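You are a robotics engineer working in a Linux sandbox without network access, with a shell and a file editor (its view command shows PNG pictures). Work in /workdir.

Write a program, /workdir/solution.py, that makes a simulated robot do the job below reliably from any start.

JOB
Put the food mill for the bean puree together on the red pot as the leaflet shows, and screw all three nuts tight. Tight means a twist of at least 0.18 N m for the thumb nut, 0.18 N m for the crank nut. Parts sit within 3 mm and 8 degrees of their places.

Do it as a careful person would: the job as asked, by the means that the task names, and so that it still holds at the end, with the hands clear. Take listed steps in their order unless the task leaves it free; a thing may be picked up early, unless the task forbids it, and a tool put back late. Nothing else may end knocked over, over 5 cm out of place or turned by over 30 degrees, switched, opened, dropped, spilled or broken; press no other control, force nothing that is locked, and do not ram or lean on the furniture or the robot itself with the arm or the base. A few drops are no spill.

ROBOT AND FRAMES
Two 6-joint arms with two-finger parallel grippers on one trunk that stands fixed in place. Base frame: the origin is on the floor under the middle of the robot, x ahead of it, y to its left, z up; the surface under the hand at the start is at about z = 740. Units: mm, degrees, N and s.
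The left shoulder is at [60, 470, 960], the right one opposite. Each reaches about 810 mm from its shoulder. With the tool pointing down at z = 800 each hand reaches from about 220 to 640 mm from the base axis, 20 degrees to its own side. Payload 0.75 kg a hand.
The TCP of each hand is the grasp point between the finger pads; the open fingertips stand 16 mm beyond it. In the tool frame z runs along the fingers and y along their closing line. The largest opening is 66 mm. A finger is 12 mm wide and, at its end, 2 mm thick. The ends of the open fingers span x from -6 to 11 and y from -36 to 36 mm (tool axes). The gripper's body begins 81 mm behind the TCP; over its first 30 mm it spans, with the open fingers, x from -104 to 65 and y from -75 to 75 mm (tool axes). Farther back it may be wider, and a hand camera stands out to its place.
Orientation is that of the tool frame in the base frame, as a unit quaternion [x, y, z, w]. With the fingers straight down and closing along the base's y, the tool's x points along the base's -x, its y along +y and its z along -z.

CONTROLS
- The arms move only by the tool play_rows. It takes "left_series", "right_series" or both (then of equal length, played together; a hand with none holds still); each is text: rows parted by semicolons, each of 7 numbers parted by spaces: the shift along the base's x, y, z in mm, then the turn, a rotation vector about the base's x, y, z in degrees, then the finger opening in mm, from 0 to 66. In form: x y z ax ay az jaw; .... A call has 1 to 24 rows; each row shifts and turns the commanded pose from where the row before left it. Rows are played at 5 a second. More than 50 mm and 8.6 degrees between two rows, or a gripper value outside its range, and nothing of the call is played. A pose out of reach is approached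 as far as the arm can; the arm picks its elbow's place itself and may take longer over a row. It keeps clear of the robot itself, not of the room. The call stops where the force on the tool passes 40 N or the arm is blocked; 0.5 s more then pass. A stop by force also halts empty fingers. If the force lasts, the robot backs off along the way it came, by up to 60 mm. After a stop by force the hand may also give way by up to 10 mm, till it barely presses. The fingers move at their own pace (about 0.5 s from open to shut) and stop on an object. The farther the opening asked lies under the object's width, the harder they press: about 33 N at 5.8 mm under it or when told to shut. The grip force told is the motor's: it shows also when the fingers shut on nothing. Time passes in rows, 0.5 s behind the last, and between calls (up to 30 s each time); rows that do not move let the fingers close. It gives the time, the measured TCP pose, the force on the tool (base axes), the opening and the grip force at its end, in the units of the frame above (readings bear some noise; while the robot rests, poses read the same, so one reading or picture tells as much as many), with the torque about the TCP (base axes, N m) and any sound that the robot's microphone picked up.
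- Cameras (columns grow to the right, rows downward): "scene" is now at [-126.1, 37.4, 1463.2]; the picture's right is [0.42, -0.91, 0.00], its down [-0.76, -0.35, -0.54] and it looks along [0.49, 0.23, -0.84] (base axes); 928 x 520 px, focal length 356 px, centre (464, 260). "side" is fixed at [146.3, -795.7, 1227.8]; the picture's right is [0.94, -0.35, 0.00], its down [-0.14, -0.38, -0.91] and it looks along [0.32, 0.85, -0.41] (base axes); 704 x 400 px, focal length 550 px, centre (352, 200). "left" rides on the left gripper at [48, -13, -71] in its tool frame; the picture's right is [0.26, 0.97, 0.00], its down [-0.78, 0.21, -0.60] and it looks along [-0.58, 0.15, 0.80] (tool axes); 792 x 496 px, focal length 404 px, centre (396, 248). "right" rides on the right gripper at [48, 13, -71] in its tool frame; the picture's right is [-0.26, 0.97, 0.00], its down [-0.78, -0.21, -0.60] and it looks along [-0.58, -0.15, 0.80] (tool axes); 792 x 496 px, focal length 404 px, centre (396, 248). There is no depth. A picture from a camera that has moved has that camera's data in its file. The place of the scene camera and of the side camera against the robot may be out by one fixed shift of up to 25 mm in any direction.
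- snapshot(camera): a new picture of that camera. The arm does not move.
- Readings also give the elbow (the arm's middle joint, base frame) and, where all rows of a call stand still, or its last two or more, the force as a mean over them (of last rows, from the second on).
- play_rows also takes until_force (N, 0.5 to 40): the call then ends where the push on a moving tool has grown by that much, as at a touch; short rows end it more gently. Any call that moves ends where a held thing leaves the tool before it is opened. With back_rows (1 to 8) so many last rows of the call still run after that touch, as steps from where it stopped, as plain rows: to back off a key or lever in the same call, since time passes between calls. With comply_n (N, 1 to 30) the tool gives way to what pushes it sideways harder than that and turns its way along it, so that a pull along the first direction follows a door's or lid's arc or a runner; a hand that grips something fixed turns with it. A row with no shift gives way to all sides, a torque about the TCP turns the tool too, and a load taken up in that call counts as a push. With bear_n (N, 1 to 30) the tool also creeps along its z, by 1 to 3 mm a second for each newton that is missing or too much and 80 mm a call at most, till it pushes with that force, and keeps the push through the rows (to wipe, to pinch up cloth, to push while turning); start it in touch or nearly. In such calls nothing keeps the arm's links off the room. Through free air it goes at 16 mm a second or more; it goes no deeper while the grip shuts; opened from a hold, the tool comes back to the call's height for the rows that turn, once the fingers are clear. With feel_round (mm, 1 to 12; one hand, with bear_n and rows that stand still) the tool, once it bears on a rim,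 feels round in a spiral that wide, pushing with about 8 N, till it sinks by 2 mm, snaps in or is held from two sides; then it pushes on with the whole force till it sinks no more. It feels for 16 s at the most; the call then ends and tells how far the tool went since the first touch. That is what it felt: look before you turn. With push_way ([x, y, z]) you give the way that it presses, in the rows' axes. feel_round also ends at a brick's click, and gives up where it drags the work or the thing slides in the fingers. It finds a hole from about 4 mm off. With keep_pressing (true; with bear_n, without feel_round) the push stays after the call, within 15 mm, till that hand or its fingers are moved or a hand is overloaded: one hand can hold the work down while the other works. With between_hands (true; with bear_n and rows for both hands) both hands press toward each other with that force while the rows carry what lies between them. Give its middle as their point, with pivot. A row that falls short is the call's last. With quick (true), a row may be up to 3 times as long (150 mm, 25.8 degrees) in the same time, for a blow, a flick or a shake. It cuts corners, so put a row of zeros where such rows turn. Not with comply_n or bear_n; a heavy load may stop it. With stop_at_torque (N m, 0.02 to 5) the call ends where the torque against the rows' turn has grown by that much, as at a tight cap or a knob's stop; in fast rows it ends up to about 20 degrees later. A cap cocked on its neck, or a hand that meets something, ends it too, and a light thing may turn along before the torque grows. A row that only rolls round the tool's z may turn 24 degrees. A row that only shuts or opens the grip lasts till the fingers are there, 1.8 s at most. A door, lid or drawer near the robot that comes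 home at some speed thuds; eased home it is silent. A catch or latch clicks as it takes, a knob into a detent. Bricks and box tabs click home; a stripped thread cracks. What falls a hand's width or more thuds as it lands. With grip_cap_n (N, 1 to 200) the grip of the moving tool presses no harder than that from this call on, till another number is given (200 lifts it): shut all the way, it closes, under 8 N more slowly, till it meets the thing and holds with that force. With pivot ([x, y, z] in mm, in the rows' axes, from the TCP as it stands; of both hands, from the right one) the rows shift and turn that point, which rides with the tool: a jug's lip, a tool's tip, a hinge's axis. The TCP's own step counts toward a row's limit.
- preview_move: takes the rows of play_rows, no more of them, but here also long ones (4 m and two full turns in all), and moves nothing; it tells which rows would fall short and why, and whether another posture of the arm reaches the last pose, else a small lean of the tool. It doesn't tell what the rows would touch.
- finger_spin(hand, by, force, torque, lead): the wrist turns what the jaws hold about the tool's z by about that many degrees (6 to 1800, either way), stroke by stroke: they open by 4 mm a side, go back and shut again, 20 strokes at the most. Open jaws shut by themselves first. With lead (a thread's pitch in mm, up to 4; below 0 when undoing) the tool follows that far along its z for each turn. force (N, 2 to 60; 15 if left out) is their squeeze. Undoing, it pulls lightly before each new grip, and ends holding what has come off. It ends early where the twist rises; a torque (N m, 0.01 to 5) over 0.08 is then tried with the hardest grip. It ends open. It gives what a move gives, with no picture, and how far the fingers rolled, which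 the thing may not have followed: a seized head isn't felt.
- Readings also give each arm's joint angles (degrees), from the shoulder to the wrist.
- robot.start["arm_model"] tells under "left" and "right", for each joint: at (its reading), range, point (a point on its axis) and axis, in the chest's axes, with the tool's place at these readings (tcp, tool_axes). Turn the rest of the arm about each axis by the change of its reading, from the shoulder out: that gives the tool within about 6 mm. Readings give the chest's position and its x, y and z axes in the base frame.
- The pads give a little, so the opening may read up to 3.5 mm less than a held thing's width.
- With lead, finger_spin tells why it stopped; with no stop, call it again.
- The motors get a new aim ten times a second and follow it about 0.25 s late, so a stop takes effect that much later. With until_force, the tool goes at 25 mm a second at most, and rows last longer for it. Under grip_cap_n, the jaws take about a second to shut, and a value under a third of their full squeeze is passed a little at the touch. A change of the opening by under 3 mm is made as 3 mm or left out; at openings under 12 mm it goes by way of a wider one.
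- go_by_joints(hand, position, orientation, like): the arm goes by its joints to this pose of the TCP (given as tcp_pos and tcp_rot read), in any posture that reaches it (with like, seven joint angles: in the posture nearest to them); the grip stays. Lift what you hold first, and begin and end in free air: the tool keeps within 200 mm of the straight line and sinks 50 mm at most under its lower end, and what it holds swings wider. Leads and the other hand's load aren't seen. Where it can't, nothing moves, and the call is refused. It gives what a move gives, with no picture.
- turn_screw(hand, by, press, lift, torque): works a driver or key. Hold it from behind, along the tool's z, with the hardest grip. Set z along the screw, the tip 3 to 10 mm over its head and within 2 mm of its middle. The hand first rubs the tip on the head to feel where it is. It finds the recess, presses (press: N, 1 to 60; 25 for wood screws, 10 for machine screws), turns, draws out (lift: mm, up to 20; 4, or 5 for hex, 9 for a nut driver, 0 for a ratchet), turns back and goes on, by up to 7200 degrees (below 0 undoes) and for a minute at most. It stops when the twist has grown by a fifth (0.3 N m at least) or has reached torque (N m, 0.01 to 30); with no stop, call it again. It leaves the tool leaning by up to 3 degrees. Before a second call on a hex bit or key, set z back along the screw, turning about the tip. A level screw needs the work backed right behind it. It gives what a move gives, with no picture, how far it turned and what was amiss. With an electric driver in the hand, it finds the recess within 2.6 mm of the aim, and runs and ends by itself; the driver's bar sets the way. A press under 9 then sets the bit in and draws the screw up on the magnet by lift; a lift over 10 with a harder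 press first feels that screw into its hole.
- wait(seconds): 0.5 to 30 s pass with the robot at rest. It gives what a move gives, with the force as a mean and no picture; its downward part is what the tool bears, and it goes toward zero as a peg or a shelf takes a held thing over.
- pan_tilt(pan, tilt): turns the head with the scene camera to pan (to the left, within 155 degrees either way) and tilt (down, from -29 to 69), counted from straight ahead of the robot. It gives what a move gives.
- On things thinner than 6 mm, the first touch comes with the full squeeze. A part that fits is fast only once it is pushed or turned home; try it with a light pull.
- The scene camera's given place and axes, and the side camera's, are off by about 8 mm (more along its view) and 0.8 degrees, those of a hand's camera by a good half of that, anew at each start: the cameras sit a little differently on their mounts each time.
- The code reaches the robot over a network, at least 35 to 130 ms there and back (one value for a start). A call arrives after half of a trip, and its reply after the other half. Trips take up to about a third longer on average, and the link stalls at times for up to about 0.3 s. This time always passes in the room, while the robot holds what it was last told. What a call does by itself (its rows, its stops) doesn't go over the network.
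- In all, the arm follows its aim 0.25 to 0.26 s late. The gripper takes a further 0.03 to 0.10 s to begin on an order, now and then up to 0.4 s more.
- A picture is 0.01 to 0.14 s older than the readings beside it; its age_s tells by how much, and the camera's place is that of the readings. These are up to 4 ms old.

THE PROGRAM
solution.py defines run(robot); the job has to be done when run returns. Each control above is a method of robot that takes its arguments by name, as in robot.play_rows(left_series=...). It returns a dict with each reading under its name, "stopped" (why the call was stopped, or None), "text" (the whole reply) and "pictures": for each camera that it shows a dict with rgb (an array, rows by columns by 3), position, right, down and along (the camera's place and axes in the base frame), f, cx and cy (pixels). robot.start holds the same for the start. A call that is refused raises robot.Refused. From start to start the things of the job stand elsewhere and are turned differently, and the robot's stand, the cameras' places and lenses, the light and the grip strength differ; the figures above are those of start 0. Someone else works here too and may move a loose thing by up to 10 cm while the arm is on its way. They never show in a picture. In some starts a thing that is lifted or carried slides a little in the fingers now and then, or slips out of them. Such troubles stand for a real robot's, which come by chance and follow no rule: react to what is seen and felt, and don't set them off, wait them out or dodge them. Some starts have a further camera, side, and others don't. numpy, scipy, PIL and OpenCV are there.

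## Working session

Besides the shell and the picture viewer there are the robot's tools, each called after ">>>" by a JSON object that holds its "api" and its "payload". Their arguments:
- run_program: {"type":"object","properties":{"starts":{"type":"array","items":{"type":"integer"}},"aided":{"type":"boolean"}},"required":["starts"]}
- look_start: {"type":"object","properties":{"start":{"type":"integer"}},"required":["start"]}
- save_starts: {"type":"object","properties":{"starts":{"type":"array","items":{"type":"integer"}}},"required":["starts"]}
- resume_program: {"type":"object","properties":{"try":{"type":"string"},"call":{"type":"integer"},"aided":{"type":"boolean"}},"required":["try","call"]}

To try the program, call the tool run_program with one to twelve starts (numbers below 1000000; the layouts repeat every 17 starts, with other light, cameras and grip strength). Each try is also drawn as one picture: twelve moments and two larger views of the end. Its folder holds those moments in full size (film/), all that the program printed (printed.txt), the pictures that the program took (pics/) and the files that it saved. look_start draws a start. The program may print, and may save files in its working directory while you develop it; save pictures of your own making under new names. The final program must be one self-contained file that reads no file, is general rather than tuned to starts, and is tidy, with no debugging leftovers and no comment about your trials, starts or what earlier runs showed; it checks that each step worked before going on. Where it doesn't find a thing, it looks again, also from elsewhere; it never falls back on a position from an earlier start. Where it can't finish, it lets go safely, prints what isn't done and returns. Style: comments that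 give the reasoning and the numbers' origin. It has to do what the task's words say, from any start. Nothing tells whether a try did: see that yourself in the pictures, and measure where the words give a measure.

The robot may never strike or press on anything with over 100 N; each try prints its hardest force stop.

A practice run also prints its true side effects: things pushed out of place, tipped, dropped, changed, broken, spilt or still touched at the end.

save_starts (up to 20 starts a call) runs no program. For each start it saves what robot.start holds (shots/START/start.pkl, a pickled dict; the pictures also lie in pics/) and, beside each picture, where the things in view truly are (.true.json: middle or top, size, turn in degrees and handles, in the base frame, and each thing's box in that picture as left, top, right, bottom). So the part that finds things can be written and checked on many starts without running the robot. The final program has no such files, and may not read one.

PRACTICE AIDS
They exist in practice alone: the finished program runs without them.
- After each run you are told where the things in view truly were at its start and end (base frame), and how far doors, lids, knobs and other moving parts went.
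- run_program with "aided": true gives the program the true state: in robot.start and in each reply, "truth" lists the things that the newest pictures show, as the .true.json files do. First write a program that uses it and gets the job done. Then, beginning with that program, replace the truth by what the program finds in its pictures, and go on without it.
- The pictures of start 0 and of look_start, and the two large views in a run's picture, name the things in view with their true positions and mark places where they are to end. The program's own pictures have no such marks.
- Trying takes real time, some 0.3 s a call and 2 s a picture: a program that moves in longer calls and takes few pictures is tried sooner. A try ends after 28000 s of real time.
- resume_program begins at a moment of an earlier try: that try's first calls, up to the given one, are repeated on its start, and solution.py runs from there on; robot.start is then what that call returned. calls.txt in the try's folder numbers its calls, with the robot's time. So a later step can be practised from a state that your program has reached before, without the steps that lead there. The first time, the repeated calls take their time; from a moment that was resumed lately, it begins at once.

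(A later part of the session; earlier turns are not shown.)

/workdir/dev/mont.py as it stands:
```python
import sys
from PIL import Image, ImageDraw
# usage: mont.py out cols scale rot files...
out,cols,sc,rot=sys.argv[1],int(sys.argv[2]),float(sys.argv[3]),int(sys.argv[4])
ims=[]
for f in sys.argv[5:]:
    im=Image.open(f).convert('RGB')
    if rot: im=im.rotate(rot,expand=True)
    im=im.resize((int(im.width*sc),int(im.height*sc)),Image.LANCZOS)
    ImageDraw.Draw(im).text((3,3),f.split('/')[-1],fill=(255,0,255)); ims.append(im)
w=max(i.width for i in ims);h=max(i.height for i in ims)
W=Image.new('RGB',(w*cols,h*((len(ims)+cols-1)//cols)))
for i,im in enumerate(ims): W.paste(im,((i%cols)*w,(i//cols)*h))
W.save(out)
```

```bash
cd /workdir && cat > /tmp/idx.py <<'E'
import sys,glob,os,json
d=sys.argv[1]; a,b=float(sys.argv[2]),float(sys.argv[3])
calls=[l.split() for l in open(d+'/calls.txt')]
snaps=[c for c in calls if c[3]=='snapshot']
pics=sorted(glob.glob(d+'/pics/*.png'),key=lambda f:int(os.path.basename(f).split('_')[0]))[:]
pics=[p for p in pics if not os.path.basename(p).startswith('000')]
print(len(snaps),len(pics))
print(' '.join('%s@%s(c%s)'%(os.path.basename(p)[:-4],s[1],s[0]) for p,s in zip(pics,snaps) if a<=float(s[1])<=b))
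E
python /tmp/idx.py runs/036_start90 820 2100; python /tmp/idx.py runs/036_start85 1130 2300
```

```text
245 245
436_right@820.0(c398) 440_right@825.8(c402) 443_right@831.5(c405) 450_scene@843.7(c411) 453_left@859.6(c414) 456_left@873.0(c417) 459_left@877.1(c420) 465_left@886.6(c426) 469_left@895.0(c429) 475_scene@907.4(c435) 477_left@911.8(c437) 480_left@916.9(c440) 484_left@922.5(c444) 488_left@928.5(c448) 490_left@932.5(c450) 492_left@934.8(c452) 495_left@938.8(c455) 500_left@948.7(c460) 507_left@959.4(c466) 521_left@985.1(c480) 529_left@1004.4(c488) 539_left@1024.8(c497) 550_left@1047.3(c508) 560_left@1067.0(c517) 571_left@1085.3(c528) 581_left@1101.5(c538) 591_left@1114.2(c548) 595_scene@1122.5(c551) 597_right@1131.5(c553) 600_right@1143.2(c556) 603_right@1147.5(c559) 607_right@1153.6(c563) 610_right@1159.9(c566) 616_scene@1172.2(c572) 619_left@1190.3(c575) 622_left@1206.8(c578) 627_left@1214.4(c583) 631_left@1221.0(c587) 635_left@1230.4(c591) 642_scene@1242.7(c597) 644_left@1247.0(c599) 647_left@1252.0(c602) 650_left@1256.3(c605) 654_left@1262.5(c609) 656_left@1267.5(c611) 658_left@1269.8(c613) 660_left@1272.2(c615) 664_left@1282.6(c619) 666_left@1284.3(c621) 671_left@1293.0(c626) 679_left@1309.0(c633) 690_left@1329.7(c644) 701_left@1354.2(c655) 714_left@1378.0(c667) 723_left@1398.2(c676) 731_left@1417.0(c684) 738_scene@1427.8(c691) 741_left@1434.4(c694) 743_left@1439.6(c696) 746_left@1442.9(c699) 752_left@1450.2(c705) 761_left@1465.9(c714) 774_left@1481.6(c727) 776_left@1484.9(c729) 779_scene@1493.1(c732) 781_left@1497.5(c734) 784_left@1503.5(c737) 789_left@1510.6(c742) 800_scene@1526.9(c753) 803_left@1534.0(c756) 805_left@1537.2(c758) 808_left@1543.6(c761) 811_left@1548.2(c764) 819_left@1560.3(c772) 822_left@1566.1(c775) 825_left@1570.7(c778) 832_left@1580.9(c785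) 835_left@1587.1(c788) 838_left@1592.0(c791) 844_left@1601.0(c797) 848_left@1607.3(c800) 851_left@1612.1(c803) 863_scene@1630.0(c815) 866_left@1637.0(c818) 868_left@1640.6(c820) 871_left@1647.1(c823) 875_left@1653.5(c827) 882_left@1664.2(c834) 885_left@1670.8(c837) 888_left@1675.5(c840) 895_left@1685.8(c847) 898_left@1692.1(c850) 903_left@1700.2(c855) 909_left@1709.0(c861) 912_left@1715.2(c864) 916_left@1720.1(c867) 926_scene@1734.5(c877) 929_left@1741.5(c880) 931_left@1744.9(c882) 934_left@1751.3(c885) 937_left@1756.2(c888) 943_left@1764.8(c894) 946_left@1771.2(c897) 949_left@1776.2(c900) 955_left@1784.9(c906) 958_left@1791.2(c909) 962_left@1797.5(c913) 969_left@1808.0(c920) 972_left@1813.9(c923) 976_left@1820.4(c927) 987_scene@1835.0(c937) 990_left@1841.8(c940) 992_left@1845.5(c942) 995_left@1851.4(c945) 998_left@1856.3(c948) 1006_left@1868.3(c956) 1009_left@1874.7(c959) 1012_left@1879.6(c962) 1018_left@1888.6(c968) 1021_left@1895.0(c971) 1024_left@1899.7(c974) 1030_left@1908.8(c980) 1033_left@1915.5(c983) 1037_left@1921.8(c987) 1050_scene@1939.5(c999) 1053_left@1946.5(c1002) 1055_left@1950.0(c1004) 1058_left@1956.6(c1007) 1062_left@1963.0(c1011) 1068_left@1971.9(c1017) 1071_left@1978.3(c1020) 1074_left@1983.5(c1023) 1082_left@1995.9(c1031) 1085_left@2002.3(c1034) 1088_left@2007.2(c1037) 1094_left@2016.3(c1043) 1097_left@2023.2(c1046) 1100_left@2028.2(c1049)
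327 327
605_left@1141.6(c560) 607_left@1143.9(c562) 609_scene@1150.1(c564) 611_right@1154.5(c566) 614_right@1160.6(c569) 618_right@1166.3(c573) 623_right@1173.9(c578) 626_right@1180.2(c581) 632_scene@1193.4(c587) 634_left@1198.9(c589) 637_left@1204.7(c592) 641_left@1210.5(c596) 654_scene@1231.0(c609) 656_left@1240.5(c611) 658_left@1242.9(c613) 660_scene@1249.0(c615) 662_left@1254.9(c617) 665_left@1259.1(c620) 668_left@1263.7(c623) 674_scene@1274.7(c629) 676_left@1280.6(c631) 679_left@1284.7(c634) 682_left@1289.1(c637) 688_scene@1300.3(c643) 690_left@1306.1(c645) 693_left@1310.0(c648) 696_left@1314.5(c651) 702_scene@1325.7(c657) 704_left@1331.6(c659) 707_left@1335.5(c662) 711_left@1341.7(c666) 717_scene@1352.7(c672) 719_left@1358.5(c674) 722_left@1362.4(c677) 725_left@1367.3(c680) 731_scene@1378.3(c686) 733_left@1384.1(c688) 736_left@1388.0(c691) 739_left@1392.7(c694) 745_scene@1403.9(c700) 747_left@1409.7(c702) 750_left@1413.6(c705) 753_left@1418.3(c708) 759_scene@1429.3(c714) 761_left@1435.1(c716) 764_left@1439.2(c719) 767_left@1443.7(c722) 773_scene@1454.8(c728) 775_left@1460.7(c730) 778_left@1464.6(c733) 782_left@1470.4(c737) 788_scene@1481.4(c743) 790_left@1487.2(c745) 793_left@1491.1(c748) 799_left@1500.6(c754) 811_scene@1519.3(c766) 813_left@1525.2(c768) 815_left@1527.7(c770) 817_scene@1533.8(c772) 819_left@1539.7(c774) 822_left@1543.5(c777) 825_left@1548.1(c780) 831_scene@1559.5(c786) 833_left@1565.3(c788) 836_left@1569.3(c791) 840_left@1575.4(c795) 846_scene@1586.3(c801) 848_left@1592.2(c803) 851_left@1596.4(c806) 854_left@1601.1(c809) 862_scene@1615.6(c817) 864_left@1621.5(c819) 867_left@1625.6(c822) 870_left@1630.0(c825) 876_scene@1641.2(c831) 878_left@1647.1(c833) 881_left@1651.1(c836) 884_left@1655.8(c839) 890_scene@1666.7(c845) 892_left@1672.6(c847) 895_left@1676.5(c850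) 898_left@1681.0(c853) 904_scene@1692.0(c859) 906_left@1697.8(c861) 909_left@1701.8(c864) 912_left@1706.5(c867) 920_scene@1721.6(c875) 922_left@1727.5(c877) 925_left@1731.6(c880) 928_left@1735.9(c883) 935_scene@1748.4(c890) 937_left@1754.3(c892) 940_left@1758.4(c895) 943_left@1763.2(c898) 949_scene@1774.6(c904) 951_left@1780.4(c906) 954_left@1784.5(c909) 957_left@1789.2(c912) 967_scene@1803.8(c922) 969_left@1809.8(c924) 971_left@1812.5(c926) 973_scene@1818.6(c928) 975_left@1824.5(c930) 978_left@1828.6(c933) 981_left@1833.5(c936) 985_scene@1841.5(c940) 987_left@1847.4(c942) 990_left@1851.5(c945) 993_left@1856.2(c948) 999_scene@1867.3(c954) 1001_left@1873.2(c956) 1004_left@1877.1(c959) 1008_left@1882.9(c963) 1014_scene@1894.1(c969) 1016_left@1900.1(c971) 1019_left@1904.2(c974) 1022_left@1908.8(c977) 1028_scene@1920.1(c983) 1030_left@1926.0(c985) 1033_left@1930.1(c988) 1036_left@1934.5(c991) 1042_scene@1945.8(c997) 1044_left@1951.7(c999) 1047_left@1955.8(c1002) 1051_left@1961.8(c1006) 1059_scene@1976.0(c1014) 1061_left@1981.8(c1016) 1064_left@1985.9(c1019) 1067_left@1990.3(c1022) 1075_scene@2004.4(c1030) 1077_left@2010.2(c1032) 1080_left@2014.3(c1035) 1083_left@2019.0(c1038) 1089_scene@2030.2(c1044) 1091_left@2036.2(c1046) 1094_left@2040.1(c1049) 1097_left@2044.8(c1052) 1103_scene@2055.9(c1058) 1105_left@2061.8(c1060) 1108_left@2065.9(c1063) 1113_left@2073.3(c1068) 1123_scene@2088.2(c1078) 1125_left@2094.0(c1080) 1127_left@2096.8(c1082) 1129_scene@2103.7(c1084) 1132_left@2127.1(c1087) 1135_left@2148.8(c1090) 1138_left@2152.9(c1093) 1143_left@2161.3(c1098) 1146_left@2169.6(c1101) 1152_scene@2183.8(c1107) 1154_left@2188.2(c1109) 1157_left@2193.6(c1112) 1160_left@2197.9(c1115) 1164_left@2204.5(c1119) 1166_left@2208.2(c1121) 1168_left@2210.7(c1123) 1172_left@2217.0(c1127) 1176_left@2223.7(c1131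) 1180_right@2232.1(c1135) 1191_scene@2253.9(c1146) 1193_left@2259.8(c1148) 1195_left@2262.3(c1150) 1198_left@2270.4(c1153) 1200_left@2272.6(c1155) 1205_left@2277.9(c1160) 1210_right@2288.0(c1165)
```

```bash
cd /workdir/runs/036_start90/pics && python ../../../dev/mont.py /tmp/m1.png 4 0.55 0 591_left.png 644_left.png 741_left.png 743_left.png 746_left.png 752_left.png 761_left.png 774_left.png 776_left.png 781_left.png 784_left.png 789_left.png 803_left.png 805_left.png 808_left.png 811_left.png 819_left.png 832_left.png 835_left.png 838_left.png; cd ../../036_start85/pics;  python ../../../dev/mont.py /tmp/m2.png 4 0.55 0 626_right.png 634_left.png 637_left.png 641_left.png 654_scene.png 656_left.png 658_left.png 662_left.png 665_left.png 668_left.png 676_left.png 679_left.png 682_left.png 1123_scene.png 1125_left.png 1127_left.png
```

```text
(no output)
```

View /tmp/m1.png

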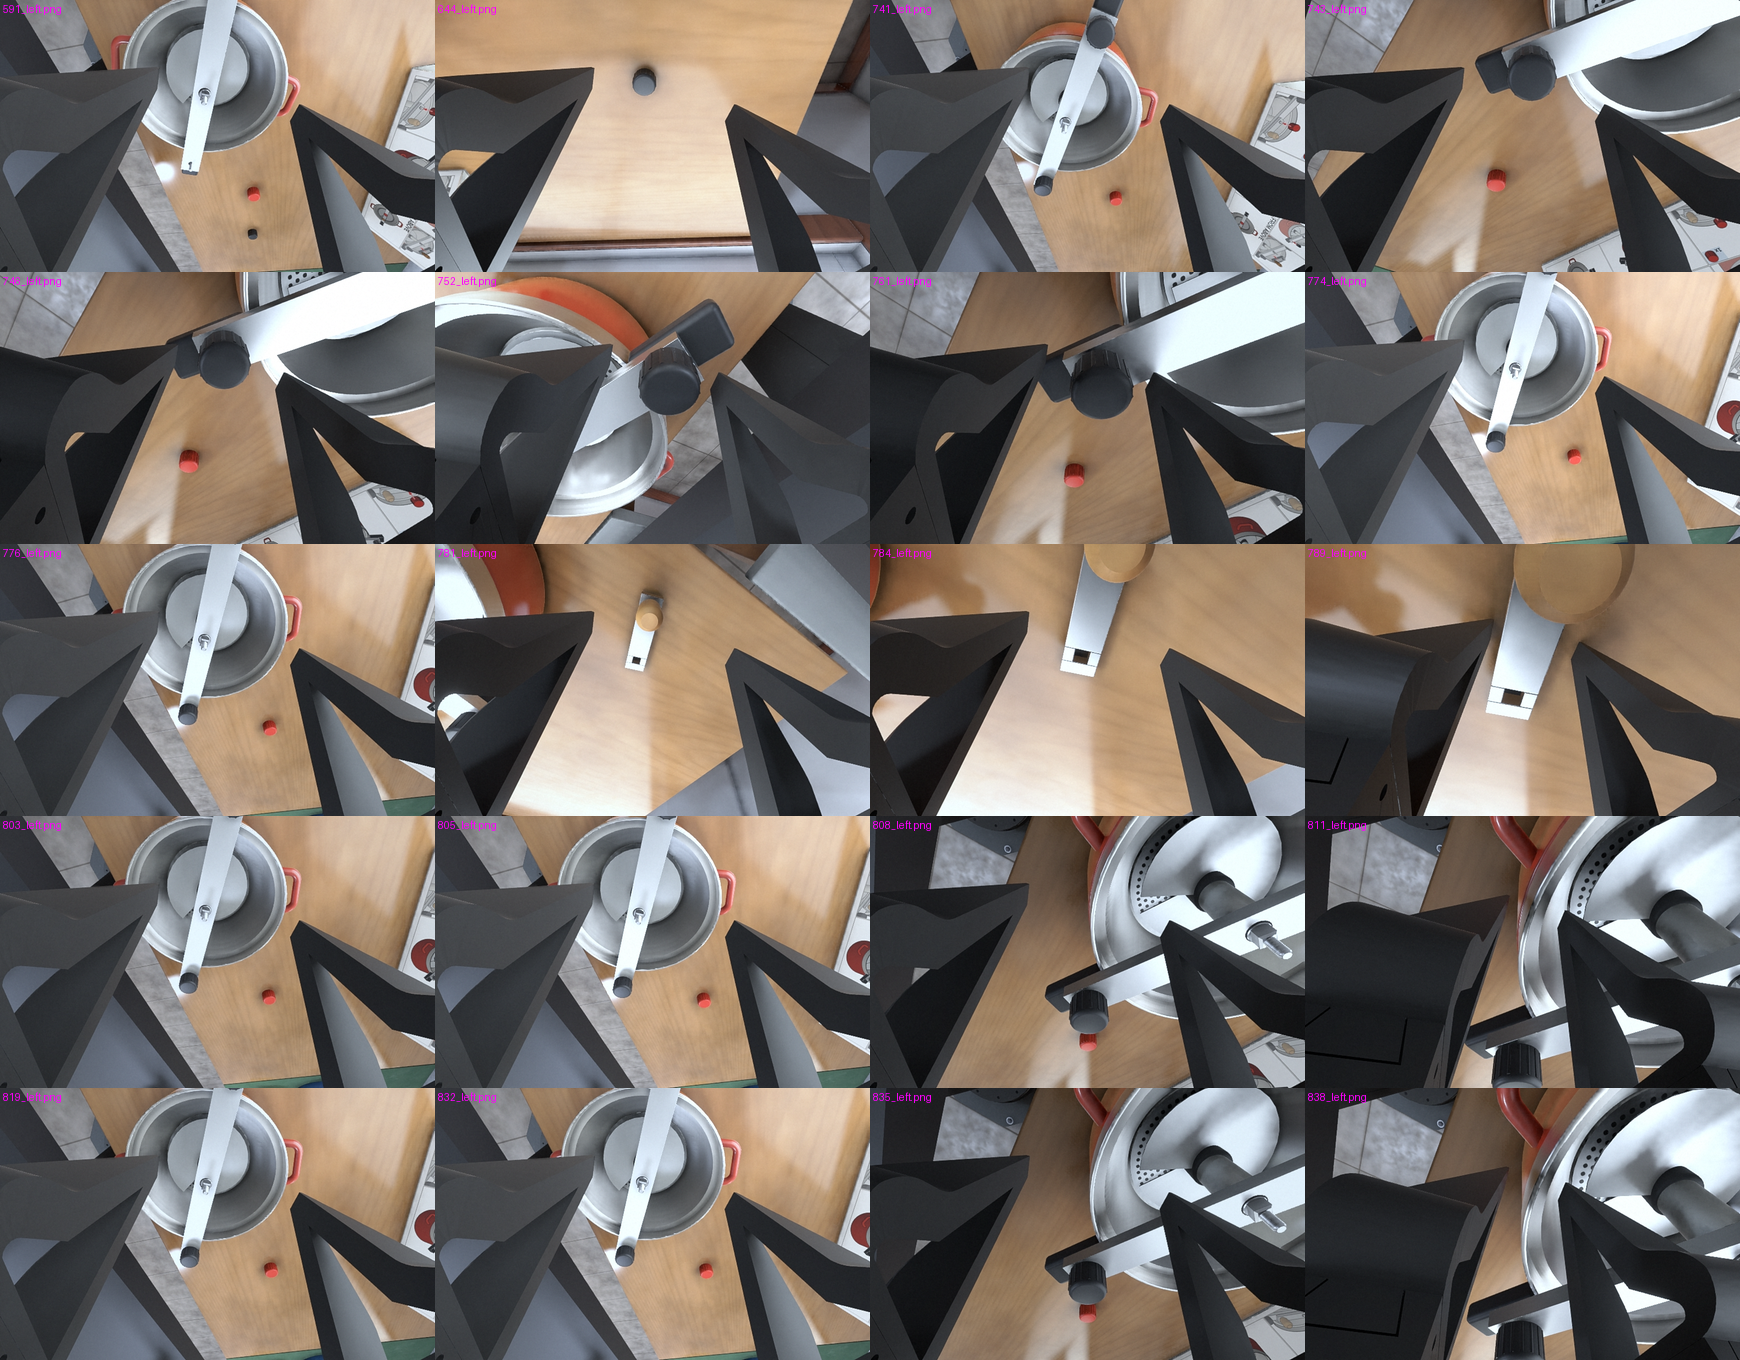

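View /tmp/m2.png

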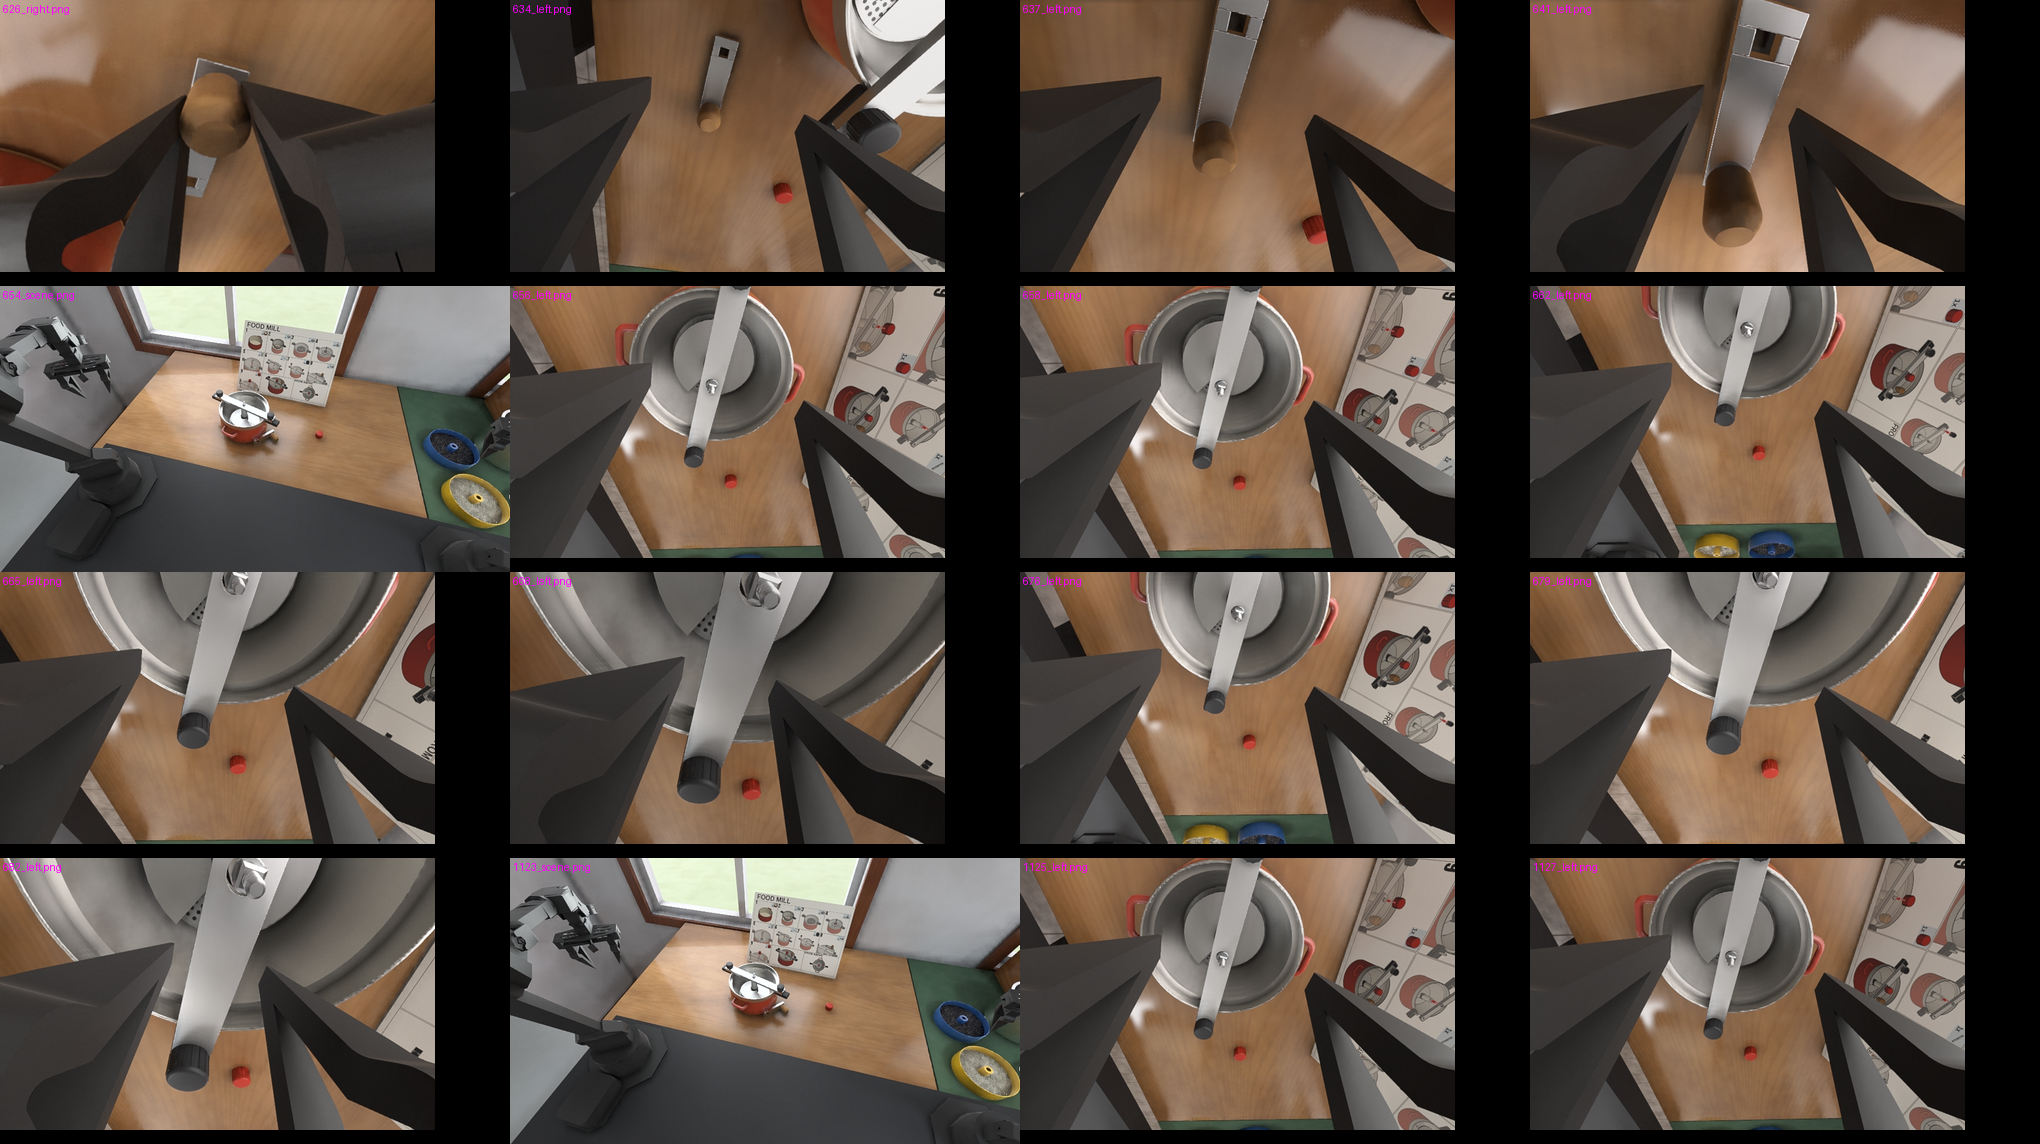

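```bash
cd /workdir/runs/036_start90/pics && python ../../../dev/mont.py /tmp/m1.png 3 0.72 0 671_left.png 679_left.png 690_left.png 701_left.png 714_left.png 723_left.png 731_left.png 789_left.png 811_left.png; cat 811_left.json; sed -n 684,690p ../calls.txt | tr '\n' ';'; echo;  sed -n 742,753p ../calls.txt | tr '\n' ';'; echo; sed -n 761,797p ../calls.txt | tr '\n' ';'; cd /workdir; cat src/e_world.py
```

```text
{"position": [263.0, 127.4, 915.2], "right": [0.8269, 0.5614, -0.0326], "down": [0.4574, -0.6377, 0.6198], "along": [0.3272, -0.5274, -0.7841], "f": 403.6, "cx": 396.0, "cy": 248.0, "age_s": 0.03}684 1417.0 s snapshot;685 1418.2 s play_rows;686 1419.0 s play_rows;687 1420.6 s play_rows;688 1426.0 s play_rows;689 1427.0 s play_rows;690 1427.7 s play_rows;
742 1510.6 s snapshot;743 1512.7 s play_rows;744 1514.3 s play_rows;745 1515.9 s play_rows;746 1516.7 s play_rows;747 1517.9 s play_rows;748 1518.9 s play_rows;749 1521.5 s play_rows;750 1525.0 s play_rows;751 1526.0 s play_rows;752 1526.8 s play_rows;753 1526.9 s snapshot;
761 1543.6 s snapshot;762 1546.2 s play_rows;763 1548.2 s play_rows;764 1548.2 s snapshot;765 1550.2 s play_rows;766 1551.9 s play_rows;767 1553.5 s play_rows;768 1554.5 s play_rows;769 1555.5 s play_rows;770 1557.2 s play_rows;771 1560.2 s play_rows;772 1560.3 s snapshot;773 1564.5 s play_rows;774 1566.1 s play_rows;775 1566.1 s snapshot;776 1568.7 s play_rows;777 1570.7 s play_rows;778 1570.7 s snapshot;779 1572.8 s play_rows;780 1574.3 s play_rows;781 1575.3 s play_rows;782 1576.3 s play_rows;783 1578.1 s play_rows;784 1580.8 s play_rows;785 1580.9 s snapshot;786 1585.3 s play_rows;787 1587.0 s play_rows;788 1587.1 s snapshot;789 1590.0 s play_rows;790 1592.0 s play_rows;791 1592.0 s snapshot;792 1594.0 s play_rows;793 1594.9 s play_rows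;794 1595.9 s play_rows;795 1597.9 s play_rows;796 1600.9 s play_rows;797 1601.0 s snapshot;

# ----------------------------------------------------------------------------------------
# Where things are and how the robot is really built: one least-squares problem over all fits.
# ----------------------------------------------------------------------------------------

class Chain:
    """The joints of one arm: waist, shoulder, elbow, forearm roll, wrist pitch, wrist roll.
    With all at zero the arm points straight up. Lengths come from the robot's arm_model."""

    def __init__(self, start, hand):
        model = start['arm_model'][hand]
        used = [i for i, (low, high) in enumerate(model['range']) if high > low]
        points = np.array(model['point'], float)[used]
        self.limits = np.array(model['range'], float)[used]
        self.shoulder = points[1] + np.rint(start['chest position'])
        self.sense = float(np.sign(model['axis'][0][2]))       # the left arm is a mirror image
        self.upper, self.fore = norm(points[2] - points[1]), norm(points[4] - points[2])
        self.hand = norm(model['tcp'] - points[4])
        # The elbow stands to the front of the upper arm's line by this angle.
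        self.crook = np.arccos((points[2] - points[1])[2] / self.upper) / RAD
        forward = heading(self.sense * model['at'][0]) @ (points[2] - points[1])
        self.crook = np.sign(forward) * self.crook - model['at'][1]

    def frames(self, q):
        """The pose of each joint's link, and last that of the tool."""
        s, T, out = self.sense, pose(self.shoulder), []
        elbow = self.upper * np.array([np.sin(self.crook * RAD), 0, np.cos(self.crook * RAD)])
        for place, turn in (((0, 0, 0), (0, 0, s * q[0])), ((0, 0, 0), (0, q[1], 0)),
                            (elbow, (0, q[2], 0)), ((0, 0, self.fore), (0, 0, s * q[3])),
                            ((0, 0, 0), (0, q[4], 0)), ((0, 0, self.hand), (0, 0, s * q[5]))):
            T = T @ pose(place, turn)
            out.append(T)
        return out

    def tool(self, q):
        return self.frames(q)[-1]

    def axes(self, q):
        """Direction of each joint's axis, and a point on it."""
        F = self.frames(q)
        return (np.array([f[:3, 1] if i in (1, 2, 4) else self.sense * f[:3, 2]
                          for i, f in enumerate(F)]), np.array([f[:3, 3] for f in F]))

    def stretch(self, T):
        """Distance from the shoulder to the wrist when the tool is at T."""
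        return norm(T[:3, 3] - self.hand * T[:3, 2] - self.shoulder)

    def joints(self, T):
        """The joint angles (elbow up, wrist bent down) for tool pose T, or for the nearest."""
        wrist = T[:3, 3] - self.hand * T[:3, 2] - self.shoulder
        a, b, waist = self.upper, self.fore, bearing(wrist)
        bend = np.arccos(np.clip((wrist @ wrist - a * a - b * b) / (2 * a * b), -1, 1))
        rise = np.arctan2(norm(wrist[:2]), wrist[2]) - np.arctan2(b * np.sin(bend),
                                                                  a + b * np.cos(bend))
        M = (inv(upright((0, 0, 0), waist) @ pose(turn=(0, (rise + bend) / RAD, 0))) @ T)
        return np.array([self.sense * waist, rise / RAD - self.crook, bend / RAD + self.crook,
                         self.sense * bearing(M[:2, 2]), np.arccos(np.clip(M[2, 2], -1, 1)) / RAD,
                         self.sense * bearing((-M[2, 0], M[2, 1]))])

    def levers(self, q):
        """How far elbow, wrist and TCP stand out beyond the joint before them, in metres."""
        F = self.frames(q)
        return np.diff([F[0][:3, 0] @ F[i][:3, 3] for i in (1, 2, 4, 5)]) / 1000

    def weight(self, q):
        """Gravity's torque on shoulder, elbow and wrist pitch, each about 1 at full stretch."""
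        upper, fore, hand = self.levers(q)
        return np.array([0, 1.8 * upper + 1.3 * fore + 0.4 * hand, 2.8 * fore + 0.8 * hand, 0,
                         5 * hand, 0])


class Thing:
    """A part on the table, on other parts or in a hand, with the fits since it last moved."""

    def __init__(self, part, hand=None, rise=None):
        """`rise` is the height of its underside above the table, if that is known."""
        self.part, self.hand, self.rise = part, hand, rise
        self.shape, self.inspected = part and part.shape, False
        self.T = self.prior = self.firmness = self.fits = None
        # Its covariance if the robot's unknowns were known, and how it follows them.
        self.covariance = self.follows = None

    @property
    def place(self):
        return self.T[:3, 3].copy()


class World:
    """The unknowns are the table's height, each camera's place on its mount, each arm's joint
    zeros, sag and stand, and the pose of every Thing."""

    MOUNT, ZERO, SAG, STAND = slice(0, 6), slice(6, 12), slice(12, 18), slice(18, 24)
    # Priors, from the errors that the robot's description gives for cameras and readings.
    ARM_SIGMA = ([3, 3, 6, .5, .5, .5] + [1, 1, 1, 2, 2, 2.5] + [1e-3, .2, .2, 1e-3, .2, 1e-3]
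                 + [2, 2, 1, .15, .15, 1e-3])
    HEAD_SIGMA = [15, 15, 15, .8, .8, .8] + [1e-3] * 18
    JITTER = np.array([.15, .15, .15, .04, .04, .04])          # of one picture's camera pose

    def __init__(self, start):
        self.chains = {hand: Chain(start, hand) for hand in ('left', 'right')}
        self.mounts = {}
        for hand in self.chains:
            tool = from_quaternion(start[hand + '_tcp_pos'], start[hand + '_tcp_rot'])
            self.mounts[hand] = inv(tool) @ View(hand, start['pictures'][hand]).given
        self.first = {'left': 1, 'right': 25, 'scene': 49}
        sigma = np.array([4.] + 2 * self.ARM_SIGMA + self.HEAD_SIGMA)
        self.values, self.covariance = np.zeros(len(sigma)), np.diag(sigma ** 2)
        # The normal equations of the priors and of the forgotten fits.
        self.firmness, self.pull = np.diag(sigma ** -2), np.zeros(len(sigma))
        self.things = []

    @property
    def table(self):
        return 740. + self.values[0]

    def errors(self, camera):
        return self.values[self.first[camera]:self.first[camera] + 24]

    def true_joints(self, hand, q):
        errors = self.errors(hand)
        return q + errors[self.ZERO] + errors[self.SAG] * self.chains[hand].weight(q)

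    def stand(self, hand):
        base = pose(self.chains[hand].shoulder)
        return nudged(base, self.errors(hand)[self.STAND]) @ inv(base)

    def tool(self, hand, q):
        """Where the tool truly is when the joints read q."""
        return self.stand(hand) @ self.chains[hand].tool(self.true_joints(hand, q))

    def joints_for(self, hand, T):
        """What the joints read when the tool truly is at T."""
        true = self.chains[hand].joints(inv(self.stand(hand)) @ T)
        return 2 * true - self.true_joints(hand, true)

    def mount(self, hand):
        return nudged(self.mounts[hand], self.errors(hand)[self.MOUNT])

    def eye(self, view):
        """Where the camera truly was."""
        if view.joints is None:
            return nudged(view.given, self.errors('scene')[self.MOUNT])
        return self.tool(view.camera, view.joints) @ self.mount(view.camera)

    def seen_from(self, view, thing):
        """The thing's pose in the camera's frame."""
        return inv(self.mount(view.camera) if thing.hand else self.eye(view)) @ thing.T

    def assume(self, thing, T, sigma):
        """Start afresh with the thing at T in the base frame; `sigma` tells how sure that is
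        along the part's own axes. In a hand, both go by the tool's axes, and the part pivots
        between the pads."""
        if thing in self.things:
            self.forget(thing)
        if thing.rise is not None:
            T = shifted(T, UP * (self.table + thing.rise - T[2, 3]))
        spread = np.diag(np.array(sigma, float))
        if thing.hand:
            R, lever = T[:3, :3].T, T[:3, 3] - PAD
            spread = np.block([[R, R @ np.cross(np.eye(3), lever).T * RAD], [0 * R, R]]) @ spread
        thing.T, thing.prior, thing.fits = T, T, []
        thing.firmness = np.linalg.inv(spread @ spread.T)
        self.things.append(thing)
        self.condense(thing)
        return thing

    def suppose(self, thing, T, sigma):
        """The same for a trial, which is not kept."""
        self.things.remove(self.assume(thing, T, sigma))
        return thing

    def forget(self, thing):
        """Keep just what the thing's fits tell about the robot."""
        H, g, _ = self.condense(thing)
        self.firmness, self.pull = self.firmness + H, self.pull + g + H @ self.values
        self.things.remove(thing)

    def sensitivity(self, view, thing):
        """The thing's pose in the camera's frame, and how it changes with the robot's unknowns
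        and with the camera's own jitter."""
        T = self.seen_from(view, thing)

        def about(axes, points):                # the camera turns: the thing goes the other way
            return np.c_[np.cross(axes, points) * RAD, -axes].T

        def frame_moves(F):
            slide = np.r_[-F[:3, :3], np.zeros((3, 3))]
            return np.c_[slide, about(F[:3, :3].T, F[:3, 3])]

        whole = np.zeros((6, len(self.values)))
        J = whole[:, self.first[view.camera]:]
        J[:, self.MOUNT] = frame_moves(inv(T))
        if view.joints is not None and not thing.hand:
            chain = self.chains[view.camera]
            axes, points = chain.axes(self.true_joints(view.camera, view.joints))
            local = inv(thing.T) @ self.stand(view.camera)
            J[:, self.ZERO] = about(axes @ local[:3, :3].T, carried(local, points))
            J[:, self.SAG] = J[:, self.ZERO] * chain.weight(view.joints)
            J[:, self.STAND] = frame_moves(local @ pose(chain.shoulder))
        return T, whole, J[:, self.MOUNT] * self.JITTER * (0.5 if thing.hand else 1)

    def expect(self, view, thing):
        """The pose in which the picture should show the thing, and its covariance."""
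        T, J, jitter = self.sensitivity(view, thing)
        J = J + thing.follows
        return T, J @ self.covariance @ J.T + thing.covariance + jitter @ jitter.T

    def condense(self, thing, fresh=None):
        """The normal equations that the thing gives for the robot's unknowns once its own are
        eliminated, and its own step. A fit that disagrees with the others counts less."""
        n = len(self.values)
        H, g, firm = np.zeros((n + 6, n + 6)), np.zeros(n + 6), thing.firmness.copy()
        if thing.rise is not None:
            pair, tie, firm[2, 2] = [0, n + 2], np.array([1, -1]) * firm[2, 2], 0
            H[np.ix_(pair, pair)] += np.array([tie, -tie])
            g[pair] += tie * (thing.T[2, 3] - self.table - thing.rise)
        H[n:, n:] += firm
        g[n:] += firm @ change_between(thing.T, thing.prior)
        for fit in thing.fits:
            T, J, jitter = self.sensitivity(fit, thing)
            noise = fit.root @ jitter
            white = np.linalg.inv(np.linalg.cholesky(np.eye(6) + noise @ noise.T))
            miss = white @ (fit.wish - fit.root @ change_between(fit.T, T))
            J = white @ fit.root @ np.c_[J, np.eye(6)]
            weight = 1. if fit is fresh else 1 / (1 + miss @ miss / 25)
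            H, g = H + weight * J.T @ J, g + weight * J.T @ miss
        thing.covariance = np.linalg.inv(H[n:, n:])
        thing.follows = -thing.covariance @ H[n:, :n]
        step = thing.covariance @ g[n:]
        return H[:n, :n] + H[:n, n:] @ thing.follows, g[:n] - H[:n, n:] @ step, step

    def learn(self, thing, fit):
        """Take in one more fit, by two Gauss-Newton steps."""
        thing.fits.append(fit)
        for fresh in (fit, None):
            Hs, gs, steps = zip(*(self.condense(other, fresh) for other in self.things))
            self.covariance = np.linalg.inv(self.firmness + sum(Hs))
            change = self.covariance @ (self.pull - self.firmness @ self.values + sum(gs))
            self.values += change
            for other, step in zip(self.things, steps):
                other.T = nudged(other.T, step + other.follows @ change)
```

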